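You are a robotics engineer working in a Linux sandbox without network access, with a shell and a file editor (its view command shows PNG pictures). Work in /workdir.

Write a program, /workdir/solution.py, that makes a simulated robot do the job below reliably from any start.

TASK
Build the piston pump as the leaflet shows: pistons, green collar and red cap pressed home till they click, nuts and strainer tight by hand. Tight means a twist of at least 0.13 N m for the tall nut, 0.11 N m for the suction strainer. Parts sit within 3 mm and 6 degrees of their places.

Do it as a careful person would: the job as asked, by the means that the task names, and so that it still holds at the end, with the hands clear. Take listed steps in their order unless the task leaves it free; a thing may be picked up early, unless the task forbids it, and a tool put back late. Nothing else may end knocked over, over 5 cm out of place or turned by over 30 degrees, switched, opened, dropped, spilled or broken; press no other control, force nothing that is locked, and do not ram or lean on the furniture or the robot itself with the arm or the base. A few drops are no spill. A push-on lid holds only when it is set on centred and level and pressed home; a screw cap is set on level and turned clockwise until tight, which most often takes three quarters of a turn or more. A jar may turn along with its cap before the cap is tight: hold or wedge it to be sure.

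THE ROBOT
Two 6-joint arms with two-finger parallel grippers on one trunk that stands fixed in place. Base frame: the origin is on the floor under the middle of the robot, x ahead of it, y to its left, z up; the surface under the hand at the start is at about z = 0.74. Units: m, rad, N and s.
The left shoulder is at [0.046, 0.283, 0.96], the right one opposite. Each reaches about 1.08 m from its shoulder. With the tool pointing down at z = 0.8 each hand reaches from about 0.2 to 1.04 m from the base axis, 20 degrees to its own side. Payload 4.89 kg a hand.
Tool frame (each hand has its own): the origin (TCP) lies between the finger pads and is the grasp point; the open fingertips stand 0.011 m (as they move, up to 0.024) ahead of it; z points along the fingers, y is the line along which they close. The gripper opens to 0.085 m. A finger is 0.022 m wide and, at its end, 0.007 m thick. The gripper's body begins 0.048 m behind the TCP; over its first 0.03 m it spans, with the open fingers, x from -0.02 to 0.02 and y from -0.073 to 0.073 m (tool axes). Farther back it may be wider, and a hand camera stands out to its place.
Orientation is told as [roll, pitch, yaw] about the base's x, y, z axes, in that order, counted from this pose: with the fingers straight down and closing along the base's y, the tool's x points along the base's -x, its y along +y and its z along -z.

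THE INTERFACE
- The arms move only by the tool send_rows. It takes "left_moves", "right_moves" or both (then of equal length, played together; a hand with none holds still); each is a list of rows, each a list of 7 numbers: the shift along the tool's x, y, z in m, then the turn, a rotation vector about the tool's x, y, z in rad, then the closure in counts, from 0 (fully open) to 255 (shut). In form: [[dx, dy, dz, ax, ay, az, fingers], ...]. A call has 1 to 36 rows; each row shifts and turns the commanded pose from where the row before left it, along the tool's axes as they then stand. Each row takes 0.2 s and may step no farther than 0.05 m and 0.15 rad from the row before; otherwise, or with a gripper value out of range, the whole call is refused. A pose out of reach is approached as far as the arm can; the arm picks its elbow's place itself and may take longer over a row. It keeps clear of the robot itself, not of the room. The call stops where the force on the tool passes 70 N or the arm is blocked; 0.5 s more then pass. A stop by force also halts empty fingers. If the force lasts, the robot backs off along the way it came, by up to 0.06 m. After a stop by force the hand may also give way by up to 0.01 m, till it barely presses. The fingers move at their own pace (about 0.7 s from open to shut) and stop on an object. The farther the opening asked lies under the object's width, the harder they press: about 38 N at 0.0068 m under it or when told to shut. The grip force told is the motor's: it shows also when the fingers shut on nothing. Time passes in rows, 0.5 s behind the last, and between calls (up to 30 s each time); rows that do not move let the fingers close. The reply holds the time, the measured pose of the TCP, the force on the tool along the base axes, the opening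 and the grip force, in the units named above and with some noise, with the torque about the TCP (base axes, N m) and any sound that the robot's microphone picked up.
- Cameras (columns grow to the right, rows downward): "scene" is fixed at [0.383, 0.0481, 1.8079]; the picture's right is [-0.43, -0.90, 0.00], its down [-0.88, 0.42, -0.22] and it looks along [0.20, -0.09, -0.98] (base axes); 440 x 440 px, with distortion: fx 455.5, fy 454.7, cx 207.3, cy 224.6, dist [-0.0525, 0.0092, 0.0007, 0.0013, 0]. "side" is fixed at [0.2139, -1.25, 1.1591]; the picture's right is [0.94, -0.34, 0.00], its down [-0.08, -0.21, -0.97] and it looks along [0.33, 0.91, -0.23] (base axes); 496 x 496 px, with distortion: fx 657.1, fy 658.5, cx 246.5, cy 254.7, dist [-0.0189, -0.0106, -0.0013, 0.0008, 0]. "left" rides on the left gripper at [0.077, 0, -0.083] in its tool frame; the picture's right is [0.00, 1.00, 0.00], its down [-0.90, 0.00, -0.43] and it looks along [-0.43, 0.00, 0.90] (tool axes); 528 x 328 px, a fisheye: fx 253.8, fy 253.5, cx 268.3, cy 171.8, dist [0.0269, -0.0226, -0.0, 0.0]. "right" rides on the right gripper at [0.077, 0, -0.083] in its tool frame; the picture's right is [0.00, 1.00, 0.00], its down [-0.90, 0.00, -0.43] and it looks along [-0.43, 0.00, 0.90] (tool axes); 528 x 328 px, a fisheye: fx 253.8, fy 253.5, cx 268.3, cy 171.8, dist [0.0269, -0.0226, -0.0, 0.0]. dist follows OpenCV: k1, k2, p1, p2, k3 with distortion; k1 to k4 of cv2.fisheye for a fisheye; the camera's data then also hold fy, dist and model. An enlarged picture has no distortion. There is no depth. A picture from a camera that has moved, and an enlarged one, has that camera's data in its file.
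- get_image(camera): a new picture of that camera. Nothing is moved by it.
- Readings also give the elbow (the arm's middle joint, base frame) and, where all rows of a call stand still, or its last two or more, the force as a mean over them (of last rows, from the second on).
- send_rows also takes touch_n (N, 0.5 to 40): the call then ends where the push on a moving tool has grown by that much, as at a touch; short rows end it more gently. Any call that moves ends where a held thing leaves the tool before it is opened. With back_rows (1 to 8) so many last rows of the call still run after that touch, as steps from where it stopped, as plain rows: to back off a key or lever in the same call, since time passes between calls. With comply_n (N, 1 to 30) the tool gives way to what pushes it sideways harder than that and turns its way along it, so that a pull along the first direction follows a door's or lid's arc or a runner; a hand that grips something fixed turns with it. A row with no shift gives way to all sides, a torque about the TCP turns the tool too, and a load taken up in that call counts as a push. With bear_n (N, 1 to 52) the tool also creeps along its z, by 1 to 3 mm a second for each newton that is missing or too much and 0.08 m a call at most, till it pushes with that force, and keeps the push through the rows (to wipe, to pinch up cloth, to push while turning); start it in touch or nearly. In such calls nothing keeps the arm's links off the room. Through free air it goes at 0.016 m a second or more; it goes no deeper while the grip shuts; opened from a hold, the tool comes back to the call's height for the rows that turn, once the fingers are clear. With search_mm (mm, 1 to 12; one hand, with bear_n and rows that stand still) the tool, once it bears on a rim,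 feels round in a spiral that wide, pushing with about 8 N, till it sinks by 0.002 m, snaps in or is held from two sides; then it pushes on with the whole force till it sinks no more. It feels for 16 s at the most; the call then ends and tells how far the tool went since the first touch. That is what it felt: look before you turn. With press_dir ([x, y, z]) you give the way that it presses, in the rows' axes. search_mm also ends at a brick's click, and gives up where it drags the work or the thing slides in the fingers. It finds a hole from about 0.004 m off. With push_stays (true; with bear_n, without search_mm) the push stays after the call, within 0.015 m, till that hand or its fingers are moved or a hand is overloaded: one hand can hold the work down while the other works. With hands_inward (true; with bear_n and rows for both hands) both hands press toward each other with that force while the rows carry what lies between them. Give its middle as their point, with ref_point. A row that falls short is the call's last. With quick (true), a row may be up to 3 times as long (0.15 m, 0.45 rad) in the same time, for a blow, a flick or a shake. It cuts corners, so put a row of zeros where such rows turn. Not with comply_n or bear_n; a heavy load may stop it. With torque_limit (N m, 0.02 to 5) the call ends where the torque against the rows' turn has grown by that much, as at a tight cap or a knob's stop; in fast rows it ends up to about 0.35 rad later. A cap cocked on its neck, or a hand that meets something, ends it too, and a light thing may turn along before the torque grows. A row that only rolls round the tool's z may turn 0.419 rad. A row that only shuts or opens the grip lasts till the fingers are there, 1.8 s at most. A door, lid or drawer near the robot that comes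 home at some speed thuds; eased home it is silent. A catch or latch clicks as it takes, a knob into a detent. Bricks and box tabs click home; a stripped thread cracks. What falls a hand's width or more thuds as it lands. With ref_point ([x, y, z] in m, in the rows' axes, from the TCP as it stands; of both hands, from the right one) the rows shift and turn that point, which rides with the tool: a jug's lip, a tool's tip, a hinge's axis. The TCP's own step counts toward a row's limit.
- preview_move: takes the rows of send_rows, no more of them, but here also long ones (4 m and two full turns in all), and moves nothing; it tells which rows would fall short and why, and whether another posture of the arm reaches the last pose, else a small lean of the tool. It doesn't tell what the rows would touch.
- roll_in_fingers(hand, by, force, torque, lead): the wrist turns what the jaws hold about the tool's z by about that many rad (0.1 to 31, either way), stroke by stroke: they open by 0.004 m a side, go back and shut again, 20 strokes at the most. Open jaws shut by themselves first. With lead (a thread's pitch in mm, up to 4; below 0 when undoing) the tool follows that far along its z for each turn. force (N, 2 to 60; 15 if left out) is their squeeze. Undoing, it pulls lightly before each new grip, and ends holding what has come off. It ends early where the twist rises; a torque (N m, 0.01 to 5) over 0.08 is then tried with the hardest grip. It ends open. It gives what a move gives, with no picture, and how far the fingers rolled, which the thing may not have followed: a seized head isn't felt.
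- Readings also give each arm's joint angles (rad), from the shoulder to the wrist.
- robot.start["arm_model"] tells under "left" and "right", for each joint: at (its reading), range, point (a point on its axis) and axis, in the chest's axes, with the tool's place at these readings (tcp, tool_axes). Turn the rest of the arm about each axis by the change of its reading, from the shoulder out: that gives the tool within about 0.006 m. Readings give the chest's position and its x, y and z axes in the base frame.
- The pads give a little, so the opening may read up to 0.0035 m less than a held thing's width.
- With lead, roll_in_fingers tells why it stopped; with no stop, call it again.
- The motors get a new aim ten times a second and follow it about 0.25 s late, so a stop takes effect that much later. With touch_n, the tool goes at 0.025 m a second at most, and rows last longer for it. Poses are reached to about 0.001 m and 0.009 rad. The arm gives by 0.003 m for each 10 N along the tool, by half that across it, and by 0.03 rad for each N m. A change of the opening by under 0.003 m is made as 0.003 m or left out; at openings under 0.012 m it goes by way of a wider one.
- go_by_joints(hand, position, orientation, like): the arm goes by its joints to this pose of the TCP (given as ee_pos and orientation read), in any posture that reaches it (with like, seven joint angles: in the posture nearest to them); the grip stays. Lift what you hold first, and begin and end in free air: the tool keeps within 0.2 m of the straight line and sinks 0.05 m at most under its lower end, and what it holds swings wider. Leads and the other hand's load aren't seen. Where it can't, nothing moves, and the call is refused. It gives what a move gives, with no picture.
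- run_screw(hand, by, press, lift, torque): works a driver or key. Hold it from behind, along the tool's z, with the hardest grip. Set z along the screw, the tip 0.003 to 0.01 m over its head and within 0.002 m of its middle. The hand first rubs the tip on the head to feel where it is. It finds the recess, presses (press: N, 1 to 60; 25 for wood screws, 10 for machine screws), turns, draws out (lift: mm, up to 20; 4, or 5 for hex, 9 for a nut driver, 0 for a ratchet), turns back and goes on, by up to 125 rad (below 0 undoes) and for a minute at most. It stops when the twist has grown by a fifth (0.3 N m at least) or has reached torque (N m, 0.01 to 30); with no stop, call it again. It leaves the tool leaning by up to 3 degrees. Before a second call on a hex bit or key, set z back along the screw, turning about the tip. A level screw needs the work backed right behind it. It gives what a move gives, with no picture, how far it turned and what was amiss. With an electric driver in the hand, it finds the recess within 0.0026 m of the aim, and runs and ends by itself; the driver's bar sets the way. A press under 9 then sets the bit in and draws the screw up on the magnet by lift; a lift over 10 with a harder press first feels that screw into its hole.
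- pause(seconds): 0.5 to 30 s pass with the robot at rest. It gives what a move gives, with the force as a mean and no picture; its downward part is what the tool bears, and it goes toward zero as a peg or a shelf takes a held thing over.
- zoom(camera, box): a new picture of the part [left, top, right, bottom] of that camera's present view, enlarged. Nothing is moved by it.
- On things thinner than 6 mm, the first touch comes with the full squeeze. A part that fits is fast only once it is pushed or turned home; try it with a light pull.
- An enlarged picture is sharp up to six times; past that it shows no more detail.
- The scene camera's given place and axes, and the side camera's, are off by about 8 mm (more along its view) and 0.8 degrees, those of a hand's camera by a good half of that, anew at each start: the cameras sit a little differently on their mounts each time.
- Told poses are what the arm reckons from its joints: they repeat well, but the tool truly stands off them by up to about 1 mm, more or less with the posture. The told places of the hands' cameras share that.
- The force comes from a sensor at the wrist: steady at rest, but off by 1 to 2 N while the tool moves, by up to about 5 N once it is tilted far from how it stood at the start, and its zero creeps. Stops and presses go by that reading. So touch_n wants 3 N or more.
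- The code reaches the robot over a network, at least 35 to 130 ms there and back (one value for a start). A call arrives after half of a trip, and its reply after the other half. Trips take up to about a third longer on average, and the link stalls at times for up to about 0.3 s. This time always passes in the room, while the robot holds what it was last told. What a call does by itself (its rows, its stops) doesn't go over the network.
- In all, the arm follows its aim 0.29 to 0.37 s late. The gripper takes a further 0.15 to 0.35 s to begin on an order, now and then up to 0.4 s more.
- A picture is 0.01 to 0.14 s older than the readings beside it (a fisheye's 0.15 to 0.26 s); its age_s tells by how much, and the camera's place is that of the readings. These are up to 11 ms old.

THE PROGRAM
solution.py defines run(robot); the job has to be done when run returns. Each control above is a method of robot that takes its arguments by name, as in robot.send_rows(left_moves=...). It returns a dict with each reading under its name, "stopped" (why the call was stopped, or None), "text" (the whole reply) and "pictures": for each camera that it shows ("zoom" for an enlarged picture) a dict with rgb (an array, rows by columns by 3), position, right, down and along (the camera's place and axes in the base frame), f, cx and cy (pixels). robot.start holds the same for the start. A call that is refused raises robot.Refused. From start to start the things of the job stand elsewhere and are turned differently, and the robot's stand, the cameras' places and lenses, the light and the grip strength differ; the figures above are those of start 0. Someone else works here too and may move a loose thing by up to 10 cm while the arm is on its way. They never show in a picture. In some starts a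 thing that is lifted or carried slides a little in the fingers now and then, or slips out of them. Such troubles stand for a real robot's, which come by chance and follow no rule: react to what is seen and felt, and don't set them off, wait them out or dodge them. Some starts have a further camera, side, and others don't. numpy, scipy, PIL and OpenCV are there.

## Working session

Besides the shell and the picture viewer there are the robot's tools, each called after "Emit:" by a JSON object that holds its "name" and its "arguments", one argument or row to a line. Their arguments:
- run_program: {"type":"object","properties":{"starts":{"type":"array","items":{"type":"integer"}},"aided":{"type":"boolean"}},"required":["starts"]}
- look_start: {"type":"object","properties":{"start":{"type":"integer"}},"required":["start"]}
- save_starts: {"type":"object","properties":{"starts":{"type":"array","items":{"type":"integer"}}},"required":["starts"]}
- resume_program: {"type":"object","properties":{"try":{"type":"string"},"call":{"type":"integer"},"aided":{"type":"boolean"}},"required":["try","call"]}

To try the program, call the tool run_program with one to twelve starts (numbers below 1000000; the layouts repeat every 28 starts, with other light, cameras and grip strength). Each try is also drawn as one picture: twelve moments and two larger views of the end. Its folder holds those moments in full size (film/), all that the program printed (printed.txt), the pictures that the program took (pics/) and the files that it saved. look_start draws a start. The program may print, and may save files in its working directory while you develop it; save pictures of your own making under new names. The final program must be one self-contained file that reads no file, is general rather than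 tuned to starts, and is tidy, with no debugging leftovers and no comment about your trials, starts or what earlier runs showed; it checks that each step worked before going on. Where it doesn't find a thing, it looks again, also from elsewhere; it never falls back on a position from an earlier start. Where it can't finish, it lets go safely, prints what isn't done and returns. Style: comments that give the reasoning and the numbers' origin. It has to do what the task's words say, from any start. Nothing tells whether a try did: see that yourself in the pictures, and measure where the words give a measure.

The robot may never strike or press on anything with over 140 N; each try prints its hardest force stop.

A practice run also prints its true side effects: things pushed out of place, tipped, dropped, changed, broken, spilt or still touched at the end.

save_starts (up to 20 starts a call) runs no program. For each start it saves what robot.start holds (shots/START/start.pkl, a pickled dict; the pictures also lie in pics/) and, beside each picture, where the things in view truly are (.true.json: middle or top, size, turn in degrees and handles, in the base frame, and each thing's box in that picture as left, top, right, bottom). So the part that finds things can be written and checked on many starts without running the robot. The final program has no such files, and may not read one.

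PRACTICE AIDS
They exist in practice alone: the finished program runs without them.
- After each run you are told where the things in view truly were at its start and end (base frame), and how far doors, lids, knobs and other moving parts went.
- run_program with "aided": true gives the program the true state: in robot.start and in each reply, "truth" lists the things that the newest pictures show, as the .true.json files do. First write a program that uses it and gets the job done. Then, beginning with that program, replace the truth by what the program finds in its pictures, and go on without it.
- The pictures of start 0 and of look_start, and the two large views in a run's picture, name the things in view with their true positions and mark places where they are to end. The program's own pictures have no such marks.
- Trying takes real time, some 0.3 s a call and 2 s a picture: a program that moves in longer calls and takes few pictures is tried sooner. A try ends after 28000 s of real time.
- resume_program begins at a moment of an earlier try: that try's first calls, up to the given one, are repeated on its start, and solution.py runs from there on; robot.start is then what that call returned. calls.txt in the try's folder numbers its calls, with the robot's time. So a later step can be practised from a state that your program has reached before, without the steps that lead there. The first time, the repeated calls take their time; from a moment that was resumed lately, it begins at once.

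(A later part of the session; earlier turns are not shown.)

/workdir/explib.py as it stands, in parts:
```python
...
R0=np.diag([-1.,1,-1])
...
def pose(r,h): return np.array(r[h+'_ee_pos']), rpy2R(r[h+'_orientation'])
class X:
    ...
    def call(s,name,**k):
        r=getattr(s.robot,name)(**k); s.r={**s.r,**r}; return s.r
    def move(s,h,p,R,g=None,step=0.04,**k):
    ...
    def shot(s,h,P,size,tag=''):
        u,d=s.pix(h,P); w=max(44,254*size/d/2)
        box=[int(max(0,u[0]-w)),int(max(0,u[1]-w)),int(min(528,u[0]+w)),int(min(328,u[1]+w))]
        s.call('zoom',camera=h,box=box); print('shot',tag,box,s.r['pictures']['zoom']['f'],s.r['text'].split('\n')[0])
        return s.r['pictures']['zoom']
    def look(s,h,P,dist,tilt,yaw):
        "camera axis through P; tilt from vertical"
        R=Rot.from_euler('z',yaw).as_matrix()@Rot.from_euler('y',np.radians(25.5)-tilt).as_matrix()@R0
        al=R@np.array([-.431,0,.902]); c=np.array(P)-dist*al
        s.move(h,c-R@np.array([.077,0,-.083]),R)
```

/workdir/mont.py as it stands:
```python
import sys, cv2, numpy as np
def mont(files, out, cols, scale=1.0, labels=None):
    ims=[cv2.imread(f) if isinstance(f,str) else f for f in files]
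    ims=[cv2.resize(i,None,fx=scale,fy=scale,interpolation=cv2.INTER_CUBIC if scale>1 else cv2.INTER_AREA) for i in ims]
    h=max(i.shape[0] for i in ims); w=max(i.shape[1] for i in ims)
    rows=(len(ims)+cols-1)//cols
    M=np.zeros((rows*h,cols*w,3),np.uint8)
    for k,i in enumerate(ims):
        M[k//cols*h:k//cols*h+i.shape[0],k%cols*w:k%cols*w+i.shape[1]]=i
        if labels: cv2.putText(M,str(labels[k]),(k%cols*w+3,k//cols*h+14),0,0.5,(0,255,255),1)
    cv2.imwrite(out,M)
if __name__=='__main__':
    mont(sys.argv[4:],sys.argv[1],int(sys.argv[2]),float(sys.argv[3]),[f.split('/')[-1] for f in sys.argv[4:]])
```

View /workdir/v/a.png

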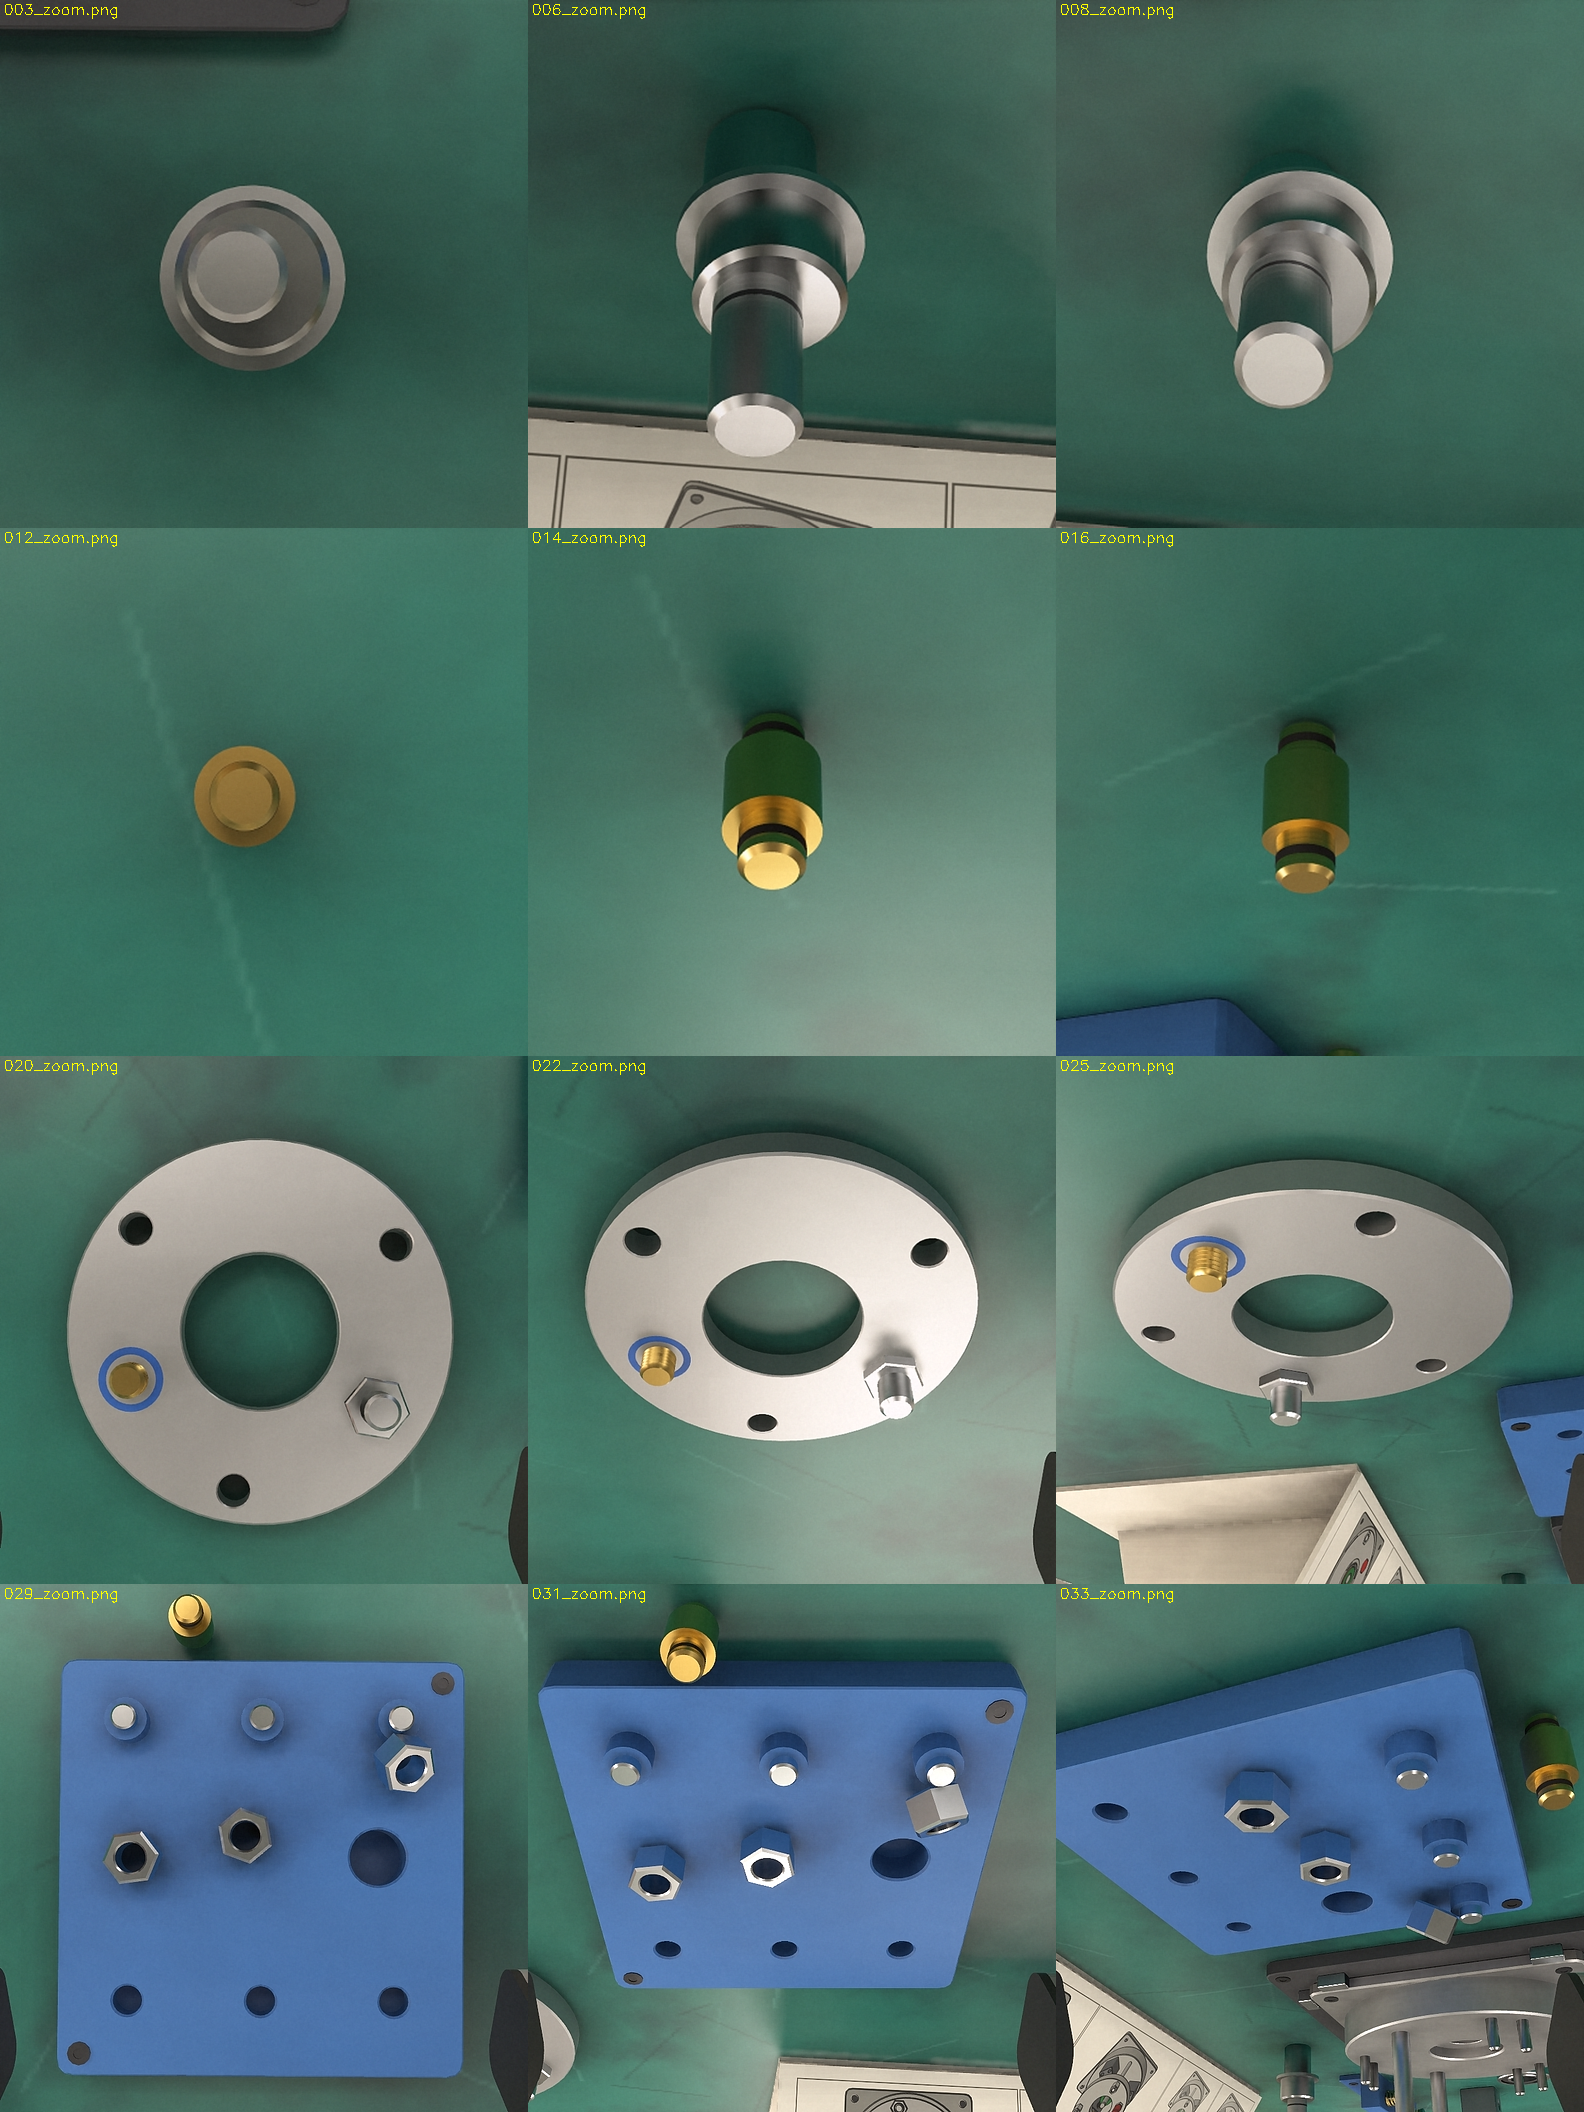

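View /workdir/v/b.png

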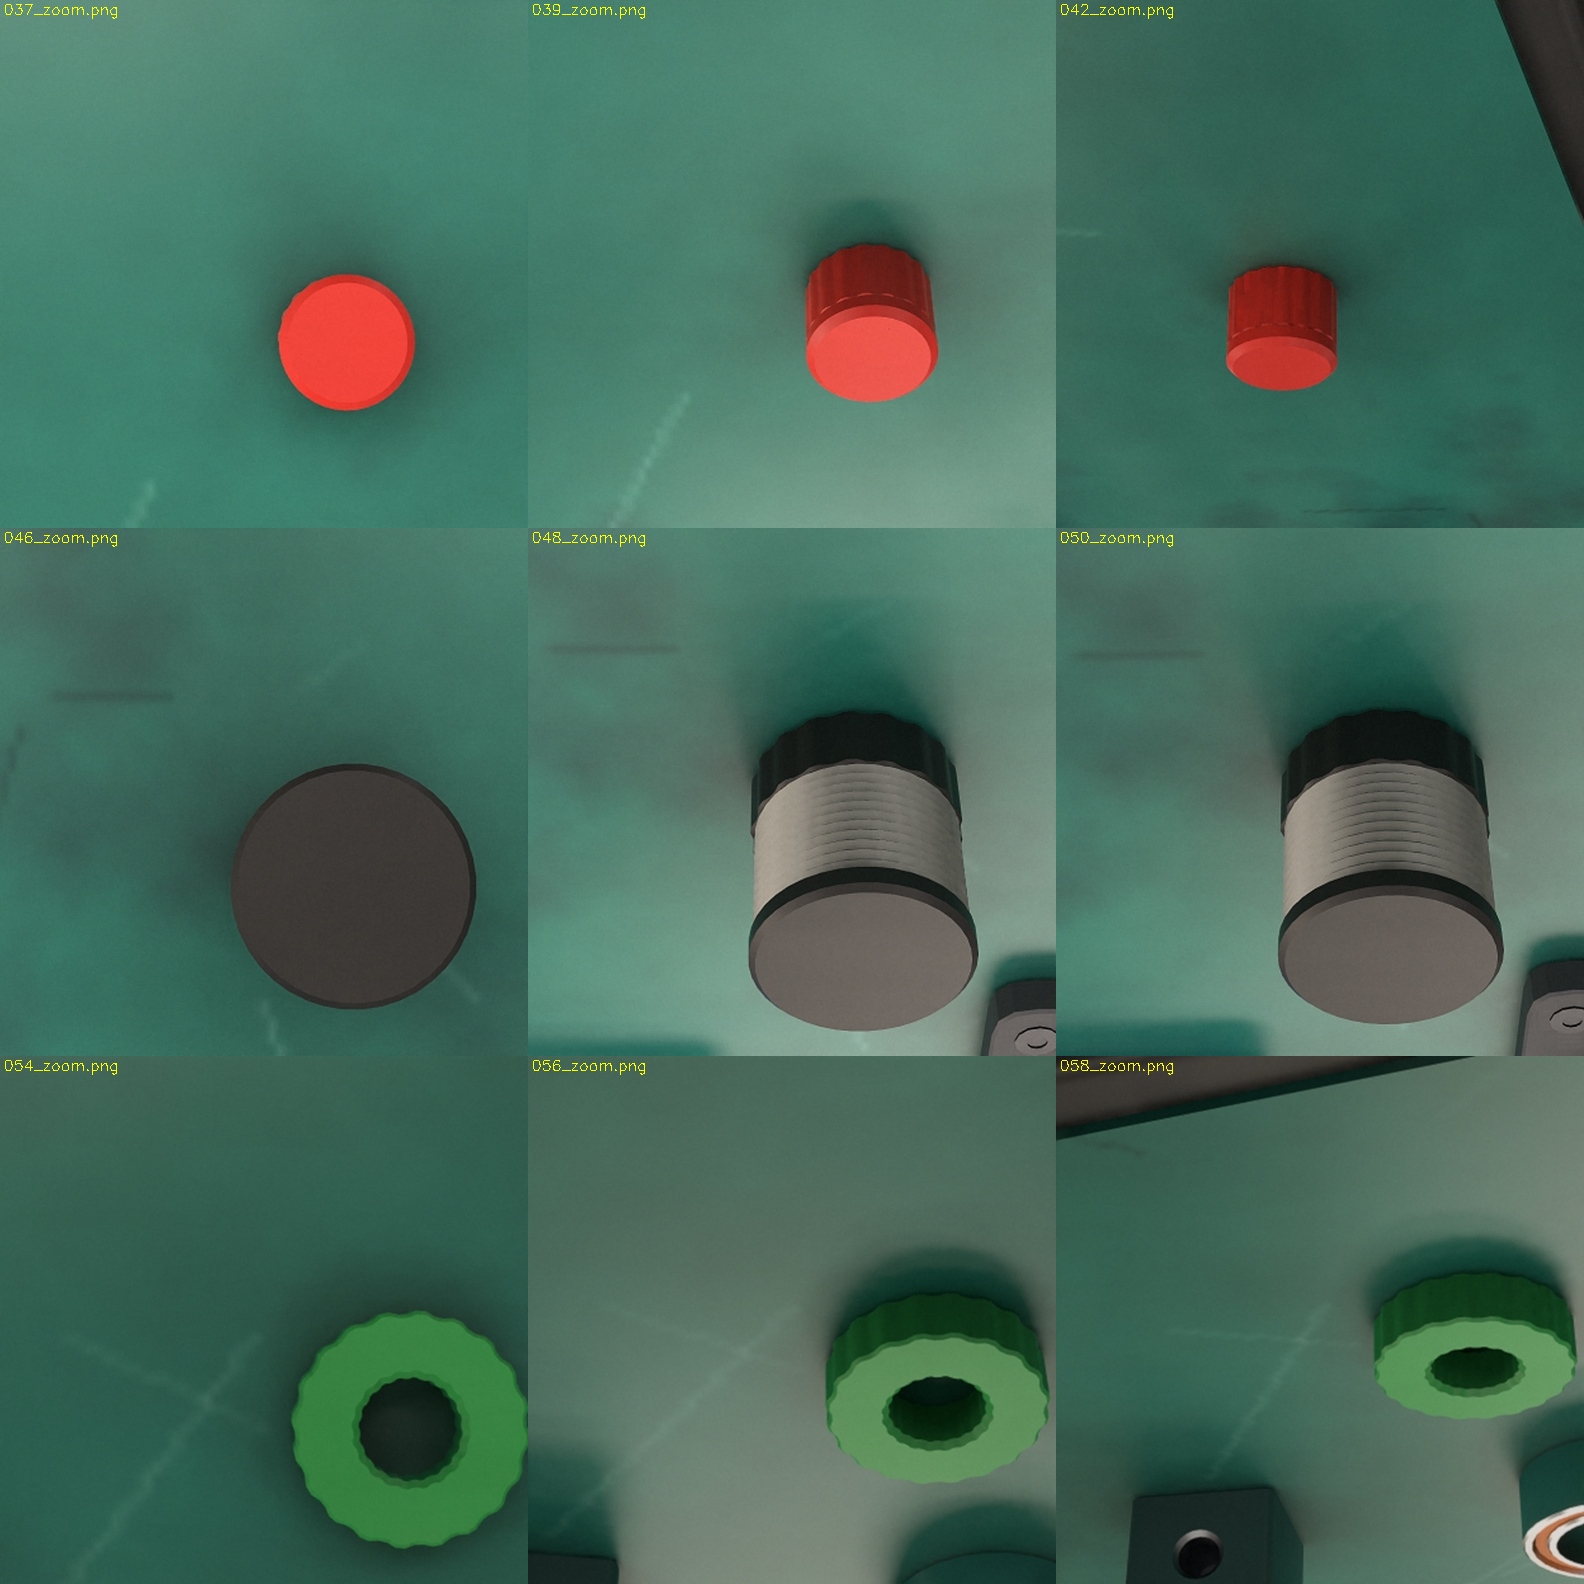

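```bash
cd /workdir; cat > tr.py <<'E'
import json,glob,numpy as np
def truth(i):
    th={}
    for f in glob.glob(f'/workdir/shots/{i}/pics/*.true.json'):
        for t in json.load(open(f))['things']: th[(t['name'],tuple(t['centre']))]=t
    T={}
    for t in th.values(): T.setdefault(t['name'],[]).append(t)
    return T
E
python3 - <<'E'
from tr import *
import pickle
for i in range(28):
    T=truth(i)
    p=np.array([t['centre'] for t in T['sprung piston']]); c=p.mean(0)
    s=pickle.load(open(f'shots/{i}/start.pkl','rb'))
    print(i,'rack',c[:2].round(3),set(t['yaw'] for t in T['sprung piston']),'ring',(np.array(T['collector ring'][0]['centre'])-c)[:2].round(3),int(T['collector ring'][0]['yaw']),
     'el',[int(t['yaw']) for t in T['pump element']],'tube',[t['tilt'] for t in T['transfer tube']],'nut',[(t['tilt'],int(t['centre'][2]*1000)%100) for t in T['tall nut']], 'sc',s['pictures']['scene']['position'].round(2))
E
```

```text
0 rack [0.735 0.22 ] {-90.0} ring [-0.048 -0.638] -175 el [172, -174, -163] tube [0, 0, 0] nut [(0, 62), (0, 62), (0, 62)] sc [0.38 0.05 1.81]
1 rack [0.735 0.02 ] {-90.0} ring [-0.174 -0.668] 115 el [168, 175, -159] tube [0, 0, 0] nut [(0, 62), (0, 62), (0, 62)] sc [1.05 0.34 1.95]
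2 rack [0.685 0.07 ] {-90.0} ring [ 0.042 -0.62 ] -159 el [147, -178, 174] tube [0, 0, 0] nut [(35, 67), (0, 62), (0, 62)] sc [ 0.32 -0.23  1.87]
3 rack [0.635 0.12 ] {-90.0} ring [ 0.026 -0.609] -82 el [-146, 161, -153] tube [0, 0, 0] nut [(0, 62), (0, 62), (0, 62)] sc [ 0.11 -0.02  2.21]
4 rack [0.685 0.17 ] {-90.0} ring [-0.064 -0.685] -126 el [-165, 169, -147] tube [0, 0, 0] nut [(0, 62), (0, 62), (34, 66)] sc [0.25 0.06 1.85]
5 rack [0.685 0.12 ] {-90.0} ring [-0.158 -0.712] 35 el [-160, -179, -139] tube [0, 0, 0] nut [(0, 62), (0, 62), (0, 62)] sc [ 0.2  -0.21  1.82]
6 rack [0.835 0.02 ] {-90.0} ring [ 0.018 -0.679] -7 el [159, 166, 170] tube [0, 0, 0] nut [(0, 70), (0, 62), (0, 70)] sc [ 0.35 -0.05  1.84]
7 rack [0.785 0.12 ] {-90.0} ring [-0.14  -0.649] -44 el [-166, 149, 178] tube [0, 0, 0] nut [(0, 70), (0, 62), (0, 62)] sc [ 0.35 -0.03  1.84]
8 rack [0.685 0.17 ] {-90.0} ring [-0.007 -0.715] 175 el [-146, 179, 158] tube [0, 0, 0] nut [(0, 70), (0, 62), (0, 62)] sc [ 0.36 -0.15  1.93]
9 rack [0.785 0.17 ] {-90.0} ring [ 0.035 -0.657] 108 el [166, 171, -154] tube [0, 0, 0] nut [(0, 70), (0, 62), (0, 62)] sc [0.09 0.86 1.66]
10 rack [0.685 0.02 ] {-90.0} ring [-0.076 -0.682] -28 el [149, -151, 172] tube [0, 0, 0] nut [(0, 62), (0, 62), (0, 70)] sc [ 0.23 -0.24  1.82]
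11 rack [0.635 0.17 ] {-90.0} ring [-0.034 -0.617] -110 el [173, -169, -145] tube [90, 0, 0] nut [(0, 62), (0, 62), (0, 70)] sc [ 0.22 -0.22  1.83]
12 rack [0.735 0.12 ] {-90.0} ring [ 0.016 -0.627] -137 el [144, -172, 156] tube [0, 0, 0] nut [(36, 66), (0, 62), (0, 62)] sc [0.37 0.12 1.89]
13 rack [0.635 0.17 ] {-90.0} ring [ 0.017 -0.611] -156 el [164, 180, -155] tube [0, 0, 0] nut [(0, 62), (0, 62), (0, 62)] sc [ 0.34 -0.17  1.82]
14 rack [0.635 0.22 ] {-90.0} ring [-0.018 -0.709] -171 el [148, -164, -161] tube [0, 0, 0] nut [(0, 62), (0, 62), (0, 70)] sc [0.14 0.13 1.83]
15 rack [0.735 0.12 ] {-90.0} ring [-0.166 -0.645] 97 el [152, -148, -146] tube [0, 0, 0] nut [(0, 70), (0, 62), (0, 62)] sc [0.42 0.01 1.86]
16 rack [0.785 0.17 ] {-90.0} ring [-0.086 -0.695] 47 el [154, 151, 154] tube [0, 0, 0] nut [(0, 62), (0, 62), (0, 62)] sc [0.49 0.07 1.79]
17 rack [0.635 0.07 ] {-90.0} ring [-0.004 -0.616] -178 el [150, -148, -172] tube [0, 0, 0] nut [(0, 62), (0, 62), (0, 70)] sc [0.14 0.04 1.82]
18 rack [0.785 0.17 ] {-90.0} ring [-0.16  -0.654] 154 el [-170, -142, -136] tube [0, 0, 0] nut [(0, 62), (34, 66), (0, 62)] sc [0.46 0.2  1.81]
19 rack [0.735 0.07 ] {-90.0} ring [-0.084 -0.685] 61 el [-159, -143, 163] tube [0, 0, 0] nut [(0, 62), (38, 67), (0, 62)] sc [ 1.03 -0.37  2.12]
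20 rack [0.785 0.22 ] {-90.0} ring [-0.047 -0.683] 77 el [-167, 176, -165] tube [0, 0, 0] nut [(0, 70), (0, 62), (0, 62)] sc [ 0.17 -0.06  2.15]
21 rack [0.785 0.22 ] {-90.0} ring [-0.211 -0.666] -87 el [167, -147, -159] tube [0, 0, 0] nut [(0, 62), (0, 62), (0, 62)] sc [0.31 0.11 1.83]
22 rack [0.885 0.27 ] {-90.0} ring [-0.038 -0.703] -103 el [155, -146, 179] tube [0, 0, 0] nut [(0, 62), (0, 62), (0, 62)] sc [0.45 0.21 1.82]
23 rack [0.835 0.02 ] {-90.0} ring [-0.169 -0.692] 101 el [-164, -145, -152] tube [0, 0, 0] nut [(0, 70), (0, 62), (0, 62)] sc [ 0.53 -0.09  1.82]
24 rack [0.685 0.17 ] {-90.0} ring [-0.193 -0.672] 67 el [174, 163, 165] tube [0, 0, 0] nut [(34, 66), (0, 62), (0, 70)] sc [ 0.17 -0.2   1.8 ]
25 rack [0.585 0.17 ] {-90.0} ring [-0.111 -0.73 ] -18 el [-154, 180, -175] tube [0, 0, 0] nut [(0, 62), (0, 70), (33, 66)] sc [ 0.25 -0.86  1.58]
26 rack [0.735 0.12 ] {-90.0} ring [ 0.007 -0.709] -166 el [-164, 178, -151] tube [0, 0, 0] nut [(0, 70), (0, 62), (0, 62)] sc [ 0.83 -0.35  2.28]
27 rack [0.785 0.02 ] {-90.0} ring [ 0.11  -0.668] 122 el [146, -141, 163] tube [0, 0, 0] nut [(0, 62), (0, 62), (0, 62)] sc [0.08 0.01 1.67]
```

```bash
cd /workdir; cat > main.py <<'E'
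def run(robot):
    x=X(robot)
    np.set_printoptions(suppress=True,linewidth=150)
    H=np.array([0.585,-0.17,0.77])
    Rz=lambda a: Rot.from_euler('z',a,degrees=True).as_matrix()
    x.move('left',[0.5,0.3,1.05],R0)
    # small steps
    h='right'
    x.move(h,[0.5,-0.5,0.9],R0)
    p0,_=pose(x.r,h)
    def show(tag): 
        p,R=pose(x.r,h); print(tag,np.round((p-[0.5,-0.5,0.9])*1e3,1),x.r[h+'_orientation'],x.r[h+'_wrist_force'],x.r[h+'_grip_width'],x.r[h+'_finger_force'],x.r['time_s'],x.r['stopped'])
    for i in range(3): x.call('pause',seconds=0.5); show('pause')
    for i in range(3): x.call('send_rows',right_moves=[[0,0,0,0,0,0,0]]); show('zero')
    for i in range(6): x.call('send_rows',right_moves=[[0,0.0003,0,0,0,0,0]]); show('y+.3')
    for i in range(6): x.call('send_rows',right_moves=[[0,-0.0003,0,0,0,0,0]]); show('y-.3')
    for i in range(4): x.call('send_rows',right_moves=[[0,0,0,0.002,0,0,0]]); show('ax')
    for i in range(3):
        x.call('send_rows',right_moves=[[0,0.03,0,0,0,0,0]]); show('y+30')
        x.call('send_rows',right_moves=[[0,-0.03,0,0,0,0,0]]); show('y-30')
    # fingertips
    for g in (0,60,110,150,190,215,255):
        x.move(h,[0.56,-0.56,0.775],R0,g=g)
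        x.call('pause',seconds=1); 
        x.call('zoom',camera=h,box=[128,48,408,328])
        show('g%d'%g)
        r=x.call('send_rows',right_moves=[[0,0,0.002,0,0,0,g]]*20,touch_n=4); show('touch')
        if g==0: print(r['text'])
        x.call('pause',seconds=0.5); show('  after')
        x.call('send_rows',right_moves=[[0,0,0,0,0,0,g]]); show('  zero')
    x.move(h,[0.56,-0.56,0.95],R0,g=0)
    for h in ('right','left'):
        for yaw,tilt,d in ((0,25.5,.24),(0,0,.24),(0,45,.24),(60,25.5,.24),(120,25.5,.24),(60,5,.3),(-60,25.5,.24),(-120,25.5,.24),(-60,40,.3)):
            x.look(h,H,d,np.radians(tilt),np.radians(yaw))
            x.call('pause',seconds=0.5)
            x.shot(h,H,0.2,'cal')
        x.move(h,[0.5,-0.17,1.0],R0)
        x.move(h,[0.5,-0.5 if h=='right' else 0.3,1.0],R0)
E
cat explib.py main.py > solution.py
```

```text
(no output)
```

Emit:
{"name": "run_program", "arguments": {
  "starts": [2]
}}

```text
start 2: the program ran to its end; ended at 161 s after 131 calls; force stops 0; side effects: none; picture: runs/008_start2/film.png
truly, at the start (base frame, m): main bearing middle [0.569, 0.02, 0.746], turned 134.0 degrees; camshaft middle [0.72, -0.091, 0.772], turned 71.0 degrees; cam bearing middle [0.49, 0.149, 0.747], turned -120.0 degrees; pump element middle [0.475, 0.002, 0.753], turned 147.0 degrees; transfer tube middle [0.471, -0.556, 0.755], turned 55.0 degrees; pump element middle [0.617, 0.105, 0.753], turned -178.0 degrees; transfer tube middle [0.432, -0.153, 0.755], turned 174.0 degrees; pump element middle [0.488, 0.067, 0.753], turned 174.0 degrees; transfer tube middle [0.516, -0.406, 0.755], turned -56.0 degrees; collector ring middle [0.727, -0.55, 0.755], turned -159.0 degrees; sprung piston middle [0.685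, 0.116, 0.758], turned -90.0 degrees; tall nut middle [0.568, -0.331, 0.767], turned -94.0 degrees; sprung piston middle [0.685, 0.07, 0.758], turned -90.0 degrees; tall nut middle [0.602, -0.425, 0.762], turned -82.0 degrees; sprung piston middle [0.685, 0.024, 0.758], turned -90.0 degrees; tall nut middle [0.594, -0.386, 0.762], turned -110.0 degrees
truly, at the end (base frame, m): main bearing middle [0.569, 0.02, 0.746], turned 134.0 degrees; camshaft middle [0.72, -0.091, 0.772], turned 71.0 degrees; cam bearing middle [0.49, 0.149, 0.747], turned -120.0 degrees; pump element middle [0.475, 0.002, 0.753], turned 147.0 degrees; transfer tube middle [0.471, -0.556, 0.755], turned 55.0 degrees; pump element middle [0.617, 0.105, 0.753], turned -178.0 degrees; transfer tube middle [0.432, -0.153, 0.755], turned 174.0 degrees; pump element middle [0.488, 0.067, 0.753], turned 174.0 degrees; transfer tube middle [0.516, -0.406, 0.755], turned -56.0 degrees; collector ring middle [0.727, -0.55, 0.755], turned -159.0 degrees; sprung piston middle [0.685, 0.116, 0.758], turned -90.0 degrees; tall nut middle [0.568, -0.331, 0.767], turned -94.0 degrees; sprung piston middle [0.685, 0.07, 0.758], turned -90.0 degrees; tall nut middle [0.602, -0.425, 0.762], turned -82.0 degrees; sprung piston middle [0.685, 0.024, 0.758], turned -90.0 degrees; tall nut middle [0.594, -0.386, 0.762], turned -110.0 degrees
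.9 2.89 times; it has an f, cx and cy of its own
move right [ 0.5718 -0.1471  0.9035] err mm [0.5 0.4 0.3] [ 0.0061  0.0035 -0.0028] None 108.9
shot cal [162, 67, 373, 278] 563.8 2.22 times; it has an f, cx and cy of its own
move right [ 0.5982 -0.1471  0.9035] err mm [-0.3 -0.4 -0.3] [-0.005  -0.0006 -0.0036] None 112.3
shot cal [161, 64, 374, 277] 557.2 2.20 times; it has an f, cx and cy of its own
move right [ 0.5362 -0.0855  0.9385] err mm [0.5 0.2 0.5] [ 0.0019 -0.0011  0.0027] None 115.8
shot cal [182, 87, 352, 256] 732.9 2.89 times; it has an f, cx and cy of its own
move right [ 0.5  -0.17  1.  ] err mm [-0.3 -0.2 -0.2] [ 0.002 -0.002  0.   ] None 119.2
move right [ 0.5 -0.5  1. ] err mm [-0.6 -0.1  1.1] [ 0.004 -0.    -0.002] None 121.7
move left [ 0.5586 -0.17    0.9035] err mm [0.8 1.3 1.6] [0. 0. 0.] None 125.9
shot cal [161, 65, 372, 276] 562.9 2.22 times; it has an f, cx and cy of its own
move left [ 0.6186 -0.17    0.9019] err mm [-1.1 -1.1 -0.2] [-0.0045 -0.0021 -0.0009] None 129.5
shot cal [164, 66, 376, 278] 559.6 2.20 times; it has an f, cx and cy of its own
move left [ 0.5155 -0.17    0.887 ] err mm [ 1.1  0.5 -0.4] [0.0019 0.0053 0.0027] None 132.5
shot cal [161, 66, 373, 278] 560.2 2.21 times; it has an f, cx and cy of its own
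move left [ 0.5718 -0.1929  0.9035] err mm [ 0.  -0.2  0.1] [ 0.0051 -0.0052 -0.0002] None 136.0
shot cal [162, 64, 374, 276] 560.2 2.21 times; it has an f, cx and cy of its own
move left [ 0.5982 -0.1929  0.9035] err mm [-0.4 -0.1  0.2] [-0.0003  0.0045  0.0016] None 139.4
shot cal [161, 65, 373, 277] 560.2 2.21 times; it has an f, cx and cy of its own
move left [ 0.5934 -0.1555  0.964 ] err mm [ 0.   0.7 -0.1] [-0.0037 -0.      0.0005] None 142.9
shot cal [183, 87, 352, 256] 736.0 2.90 times; it has an f, cx and cy of its own
move left [ 0.5718 -0.1471  0.9035] err mm [-0.3 -0.1  0. ] [-0.001  -0.0063  0.0002] None 147.9
shot cal [162, 65, 374, 277] 560.8 2.21 times; it has an f, cx and cy of its own
move left [ 0.5982 -0.1471  0.9035] err mm [ 0.8  0.2 -0.6] [-0.0027 -0.0007 -0.0056] None 151.4
shot cal [161, 65, 373, 277] 560.2 2.21 times; it has an f, cx and cy of its own
move left [ 0.5362 -0.0855  0.9385] err mm [-0.3 -0.3 -0. ] [ 0.001  -0.0016  0.0027] None 154.8
shot cal [183, 86, 353, 256] 731.3 2.88 times; it has an f, cx and cy of its own
move left [ 0.5  -0.17  1.  ] err mm [ 0.2 -0.3 -0.3] [0.003 0.002 0.006] None 158.3
move left [0.5 0.3 1. ] err mm [1.  0.8 0.5] [-0.002 -0.002 -0.007] None 161.4
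```

```bash
cd /workdir; cut -c1-150 runs/008_start2/printed.txt | grep -v '^shot' | head -120
```

```text
move left [0.5  0.3  1.05] err mm [-0.4  0.2 -0.3] [-0.003 -0.002 -0.   ] None 1.9
move right [ 0.5 -0.5  0.9] err mm [-0.3 -0.1  0.2] [ 0.002 -0.002  0.   ] None 3.6
pause [0.  0.2 0.3] [0.0, 0.0, 0.0] [0.0, 0.4, -0.2] 0.0853 0.1 4.7 None
pause [0.  0.2 0.3] [0.0, 0.0, 0.0] [0.1, 0.5, -0.6] 0.0853 0.1 5.8 None
pause [0.  0.2 0.3] [0.0, 0.0, 0.0] [0.2, 0.3, -0.4] 0.0853 0.0 7.0 None
zero [0.  0.2 0.3] [0.0, 0.0, 0.0] [-0.1, 0.6, -0.3] 0.0853 0.1 7.9 None
zero [0.  0.2 0.3] [0.0, 0.0, 0.0] [0.3, 0.5, -0.2] 0.0853 0.0 8.8 None
zero [0.  0.2 0.3] [0.0, 0.0, 0.0] [0.3, 0.6, -0.3] 0.0853 0.1 9.8 None
y+.3 [0.  0.2 0.3] [0.0, 0.0, 0.0] [-0.1, 0.5, -0.1] 0.0853 0.0 10.7 None
y+.3 [0.  0.2 0.3] [0.0, 0.0, 0.0] [0.1, 0.4, -0.3] 0.0853 0.1 11.6 None
y+.3 [-0.3  1.1  0.4] [0.0, 0.0, 0.0] [0.5, 0.6, -0.2] 0.0853 0.0 12.5 None
y+.3 [-0.3  1.   0.4] [0.0, 0.0, 0.0] [0.3, 0.5, 0.0] 0.0853 0.1 13.4 None
y+.3 [-0.3  1.   0.4] [0.0, 0.0, 0.0] [0.8, 0.3, 0.1] 0.0853 0.0 14.3 None
y+.3 [-0.1  2.2  0.4] [0.0, 0.0, 0.0] [0.0, 0.0, 0.4] 0.0853 0.0 15.2 None
y-.3 [-0.1  2.1  0.4] [0.0, 0.0, 0.0] [0.1, 0.1, 0.1] 0.0853 0.0 16.1 None
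y-.3 [-0.3  1.1  0.3] [0.0, 0.0, 0.0] [0.3, 0.5, -0.1] 0.0853 0.1 17.0 None
y-.3 [-0.3  1.1  0.4] [0.0, 0.0, 0.0] [0.5, 0.4, 0.2] 0.0853 0.1 17.9 None
y-.3 [-0.3  1.1  0.4] [0.0, 0.0, 0.0] [0.2, 0.7, 0.1] 0.0853 0.0 18.9 None
y-.3 [-0.3  0.1  0.5] [0.0, 0.0, 0.0] [0.6, 0.5, 0.2] 0.0853 0.0 19.8 None
y-.3 [-0.3  0.1  0.5] [0.0, 0.0, 0.0] [0.1, 0.5, -0.1] 0.0853 0.0 20.7 None
ax [-0.3  0.1  0.5] [0.0, 0.0, 0.0] [0.4, 0.4, 0.1] 0.0853 0.1 21.6 None
ax [-0.3  0.1  0.5] [0.0, 0.0, 0.0] [0.3, 0.4, 0.1] 0.0853 0.2 22.5 None
ax [-0.2  0.   0.5] [-0.011, 0.0, 0.0] [0.2, 0.3, 0.1] 0.0853 0.0 23.4 None
ax [-0.3  0.1  0.5] [-0.009, 0.0, 0.0] [0.3, 0.3, 0.2] 0.0853 0.0 24.3 None
y+30 [-0.6 29.7 -0.7] [-0.011, 0.0, 0.0] [-0.2, -0.1, -0.2] 0.0853 0.1 25.2 None
y-30 [-0.3 -0.4 -0.2] [-0.007, 0.0, 0.0] [0.1, 0.9, 0.0] 0.0853 0.2 26.1 None
y+30 [-0.5 29.7 -0.3] [-0.011, 0.0, 0.0] [-0.3, 0.3, -0.7] 0.0853 0.1 27.0 None
y-30 [-0.4 -0.4  0.2] [-0.007, 0.0, 0.0] [0.3, 0.2, -0.3] 0.0853 0.1 27.9 None
y+30 [-0.3 29.7  0. ] [-0.012, 0.0, 0.0] [-0.6, 0.1, -0.2] 0.0853 0.0 28.8 None
y-30 [ 0.  -0.5  0.1] [-0.007, 0.0, 0.0] [0.5, 0.2, -1.0] 0.0853 0.0 29.7 None
move right [ 0.56  -0.56   0.775] err mm [-0.2  1.  -0.2] [-0.002  0.002  0.   ] None 31.3
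g0 [  59.7  -59.1 -125.2] [-0.004, 0.0, 0.0] [-0.8, 0.6, -0.2] 0.0853 0.0 32.8 None
touch [  59.8  -59.6 -148.8] [-0.002, 0.0, 0.0] [0.2, -0.2, 0.6] 0.0853 0.7 36.3 stopped in row 14 (right hand): the force on the tool changed by as m
time_s: 36.3
left_ee_pos: [0.4998, 0.2998, 1.0496]
left_orientation: [0.0, 0.0, 0.0]
left_wrist_force: [-1.0, -0.4, 0.1]
left_wrist_torque: [0.04, -0.14, -0.02]
left_grip_width: 0.0853
left_finger_force: 0.0
left_joint angles: [-0.031, -0.106, 0.0, 1.911, 1.805, 1.571, -0.031]
left_elbow: [0.0148, 0.412, 1.3832]
right_ee_pos: [0.5598, -0.5596, 0.7512]
right_orientation: [-0.002, 0.0, 0.0]
right_wrist_force: [0.2, -0.2, 0.6]
right_wrist_torque: [0.02, 0.06, 0.03]
right_grip_width: 0.0853
right_finger_force: 0.7
right_joint angles: [-0.532, 0.503, 0.0, 2.114, 2.618, 1.573, -0.532]
right_elbow: [0.2399, -0.5179, 1.3319]
right joints allow a turn about the tool's z of: [3.491, -2.443]
chest position: [-0.0, 0.0, 0.9599]
chest axes: [[1.0, 0.0, 0.0], [0.0, 1.0, 0.0], [0.0, 0.0, 1.0]]
stopped in row 14 (right hand): the force on the tool changed by as much as was asked; the commanded pose now lies on the row's line, as far along as 
  after [  59.8  -59.5 -148.8] [-0.004, 0.0, 0.0] [-0.4, -0.1, 0.1] 0.0853 0.0 37.4 None
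  zero [  59.8  -59.5 -148.8] [-0.004, 0.0, 0.0] [0.2, -0.2, 0.1] 0.0853 0.3 38.3 None
move right [ 0.56  -0.56   0.775] err mm [-0.3 -0.3 -0.1] [ 0.005 -0.002  0.   ] None 39.8
g60 [  59.7  -60.2 -125.2] [0.004, -0.002, 0.0] [0.1, 0.4, -0.4] 0.0653 0.1 41.4 None
touch [  60.1  -60.4 -141.9] [0.004, -0.002, 0.0] [0.4, 0.1, 0.8] 0.0653 0.0 44.4 stopped in row 12 (right hand): the force on the tool changed by as 
  after [  60.   -60.4 -141.9] [0.004, -0.002, 0.0] [0.4, 0.3, 0.7] 0.0653 0.2 45.4 None
  zero [  60.   -60.4 -141.9] [0.004, -0.002, 0.0] [0.7, 0.2, 0.6] 0.0653 0.1 46.3 None
move right [ 0.56  -0.56   0.775] err mm [-0.2  0.8 -0.4] [ 0.004 -0.002  0.   ] None 47.9
g110 [  59.8  -59.2 -125.4] [0.004, -0.002, 0.0] [-0.3, 0.0, -1.3] 0.0485 0.1 49.4 None
touch [  60.3  -60.2 -138.2] [0.004, -0.002, 0.0] [-0.1, 0.6, 0.5] 0.0485 0.1 51.9 stopped in row 9 (right hand): the force on the tool changed by as 
  after [  60.3  -60.2 -138.2] [0.004, -0.002, 0.0] [-0.1, 0.4, 0.5] 0.0485 0.2 53.0 None
  zero [  60.3  -60.2 -138.2] [0.004, -0.002, 0.0] [-0.2, 0.4, 0.4] 0.0485 0.1 53.9 None
move right [ 0.56  -0.56   0.775] err mm [0.  0.7 0.2] [-0.007  0.007  0.   ] None 55.5
g150 [  60.   -59.3 -124.8] [-0.007, 0.005, 0.0] [0.0, 0.2, -0.7] 0.0352 0.1 57.1 None
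touch [  59.4  -59.5 -136.6] [-0.005, 0.005, 0.0] [-0.5, 0.6, 0.4] 0.0352 0.5 59.3 stopped in row 8 (right hand): the force on the tool changed by as 
  after [  59.4  -59.5 -136.6] [-0.007, 0.005, 0.0] [-0.7, 0.5, 0.2] 0.0352 0.7 60.4 None
  zero [  59.5  -59.5 -136.6] [-0.007, 0.005, 0.0] [-0.4, 0.3, 0.1] 0.0352 0.0 61.2 None
move right [ 0.56  -0.56   0.775] err mm [-0.2  0.2  0.5] [ 0.004 -0.002  0.   ] None 62.8
g190 [  59.8  -59.8 -124.5] [0.004, -0.002, 0.0] [-0.2, 0.0, 0.0] 0.0213 0.1 64.4 None
touch [  59.8  -59.8 -135.6] [0.004, -0.002, 0.0] [-0.2, 0.9, 0.7] 0.0213 0.1 66.6 stopped in row 8 (right hand): the force on the tool changed by as 
  after [  59.8  -59.9 -135.6] [0.004, -0.002, 0.0] [-0.5, 0.4, 0.5] 0.0213 0.0 67.6 None
  zero [  59.8  -59.9 -135.6] [0.004, -0.002, 0.0] [-0.4, 0.4, 0.7] 0.0213 0.0 68.5 None
move right [ 0.56  -0.56   0.775] err mm [-0.1  0.1  0.2] [ 0.004 -0.002  0.   ] None 70.1
g215 [  59.9  -59.8 -124.9] [0.004, -0.002, 0.0] [-0.7, 0.3, -1.2] 0.0132 0.1 71.7 None
touch [  60.1  -59.8 -135.4] [-0.005, -0.002, 0.0] [0.3, 0.5, 0.2] 0.0132 0.2 73.8 stopped in row 7 (right hand): the force on the tool changed by as 
  after [  60.1  -59.8 -135.4] [-0.005, -0.002, 0.0] [0.1, 0.3, 0.1] 0.0132 0.0 74.8 None
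  zero [  60.1  -59.8 -135.4] [-0.005, -0.002, 0.0] [0.0, 0.4, 0.1] 0.0132 0.0 75.8 None
move right [ 0.56  -0.56   0.775] err mm [-0.1 -1.   0.1] [ 0.004 -0.002  0.   ] None 77.3
g255 [  59.9  -61.  -124.9] [0.004, -0.002, 0.0] [0.0, 0.2, -0.4] 0.0 27.4 78.9 None
touch [  60.3  -60.6 -135.9] [0.004, 0.0, 0.0] [0.0, 0.4, 0.7] 0.0 27.3 81.0 stopped in row 8 (right hand): the force on the tool changed by as much a
  after [  60.3  -60.6 -135.9] [0.004, -0.002, 0.0] [0.0, 0.5, 0.2] 0.0 26.9 82.1 None
  zero [  60.3  -60.6 -135.9] [0.004, -0.002, 0.0] [0.0, 0.2, -0.2] 0.0 27.1 83.0 None
move right [ 0.56 -0.56  0.95] err mm [0.  0.3 0.1] [-0.001  0.007  0.   ] None 84.7
move right [ 0.5586 -0.17    0.9035] err mm [0.6 1.  0.4] [ 0.002 -0.    -0.002] None 87.6
move right [ 0.6186 -0.17    0.9019] err mm [ 0.3 -0.4  0.5] [ 0.     -0.0001  0.002 ] None 90.4
move right [ 0.5155 -0.17    0.887 ] err mm [-0.1  0.3 -0.8] [-0.0019 -0.0037 -0.0007] None 93.5
move right [ 0.5718 -0.1929  0.9035] err mm [-0.1  0.2 -0.2] [-0.0015 -0.0026  0.0058] None 97.0
move right [ 0.5982 -0.1929  0.9035] err mm [ 0.2 -0.4 -0.2] [ 0.0061  0.0035 -0.0014] None 100.4
move right [ 0.5934 -0.1555  0.964 ] err mm [-0.1  0.4 -0.4] [-0.0052 -0.0046  0.0013] None 103.8
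move right [ 0.5718 -0.1471  0.9035] err mm [0.5 0.4 0.3] [ 0.0061  0.0035 -0.0028] None 108.9
move right [ 0.5982 -0.1471  0.9035] err mm [-0.3 -0.4 -0.3] [-0.005  -0.0006 -0.0036] None 112.3
move right [ 0.5362 -0.0855  0.9385] err mm [0.5 0.2 0.5] [ 0.0019 -0.0011  0.0027] None 115.8
move right [ 0.5  -0.17  1.  ] err mm [-0.3 -0.2 -0.2] [ 0.002 -0.002  0.   ] None 119.2
move right [ 0.5 -0.5  1. ] err mm [-0.6 -0.1  1.1] [ 0.004 -0.    -0.002] None 121.7
move left [ 0.5586 -0.17    0.9035] err mm [0.8 1.3 1.6] [0. 0. 0.] None 125.9
move left [ 0.6186 -0.17    0.9019] err mm [-1.1 -1.1 -0.2] [-0.0045 -0.0021 -0.0009] None 129.5
move left [ 0.5155 -0.17    0.887 ] err mm [ 1.1  0.5 -0.4] [0.0019 0.0053 0.0027] None 132.5
move left [ 0.5718 -0.1929  0.9035] err mm [ 0.  -0.2  0.1] [ 0.0051 -0.0052 -0.0002] None 136.0
move left [ 0.5982 -0.1929  0.9035] err mm [-0.4 -0.1  0.2] [-0.0003  0.0045  0.0016] None 139.4
move left [ 0.5934 -0.1555  0.964 ] err mm [ 0.   0.7 -0.1] [-0.0037 -0.      0.0005] None 142.9
move left [ 0.5718 -0.1471  0.9035] err mm [-0.3 -0.1  0. ] [-0.001  -0.0063  0.0002] None 147.9
move left [ 0.5982 -0.1471  0.9035] err mm [ 0.8  0.2 -0.6] [-0.0027 -0.0007 -0.0056] None 151.4
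move left [ 0.5362 -0.0855  0.9385] err mm [-0.3 -0.3 -0. ] [ 0.001  -0.0016  0.0027] None 154.8
move left [ 0.5  -0.17  1.  ] err mm [ 0.2 -0.3 -0.3] [0.003 0.002 0.006] None 158.3
move left [0.5 0.3 1. ] err mm [1.  0.8 0.5] [-0.002 -0.002 -0.007] None 161.4
```

```bash
cd /workdir; grep -m1 '^stopped in' runs/008_start2/printed.txt; P=runs/008_start2/pics; ls $P/*zoom.png | sed 's/.*\///' | tr '\n' ' '; cat $(ls $P/*zoom.json | sed -n 8p); L=($(ls $P/*zoom.png)); python3 mont.py v/a.png 3 1 ${L[0]} ${L[3]} ${L[6]} ${L[7]} ${L[8]} ${L[11]}
```

```text
stopped in row 14 (right hand): the force on the tool changed by as much as was asked; the commanded pose now lies on the row's line, as far along as the tool got
038_zoom.png 046_zoom.png 053_zoom.png 060_zoom.png 068_zoom.png 075_zoom.png 082_zoom.png 091_zoom.png 094_zoom.png 098_zoom.png 101_zoom.png 105_zoom.png 108_zoom.png 112_zoom.png 115_zoom.png 119_zoom.png 125_zoom.png 128_zoom.png 132_zoom.png 135_zoom.png 138_zoom.png 142_zoom.png 145_zoom.png 149_zoom.png 152_zoom.png {"position": [0.481, -0.1703, 0.9868], "right": [0.0001, 1.0, 0.0029], "down": [0.9025, -0.0013, 0.4306], "along": [0.4306, 0.0025, -0.9025], "f": 561.1, "cx": 267.4, "cy": 267.4, "age_s": 0.261}
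```

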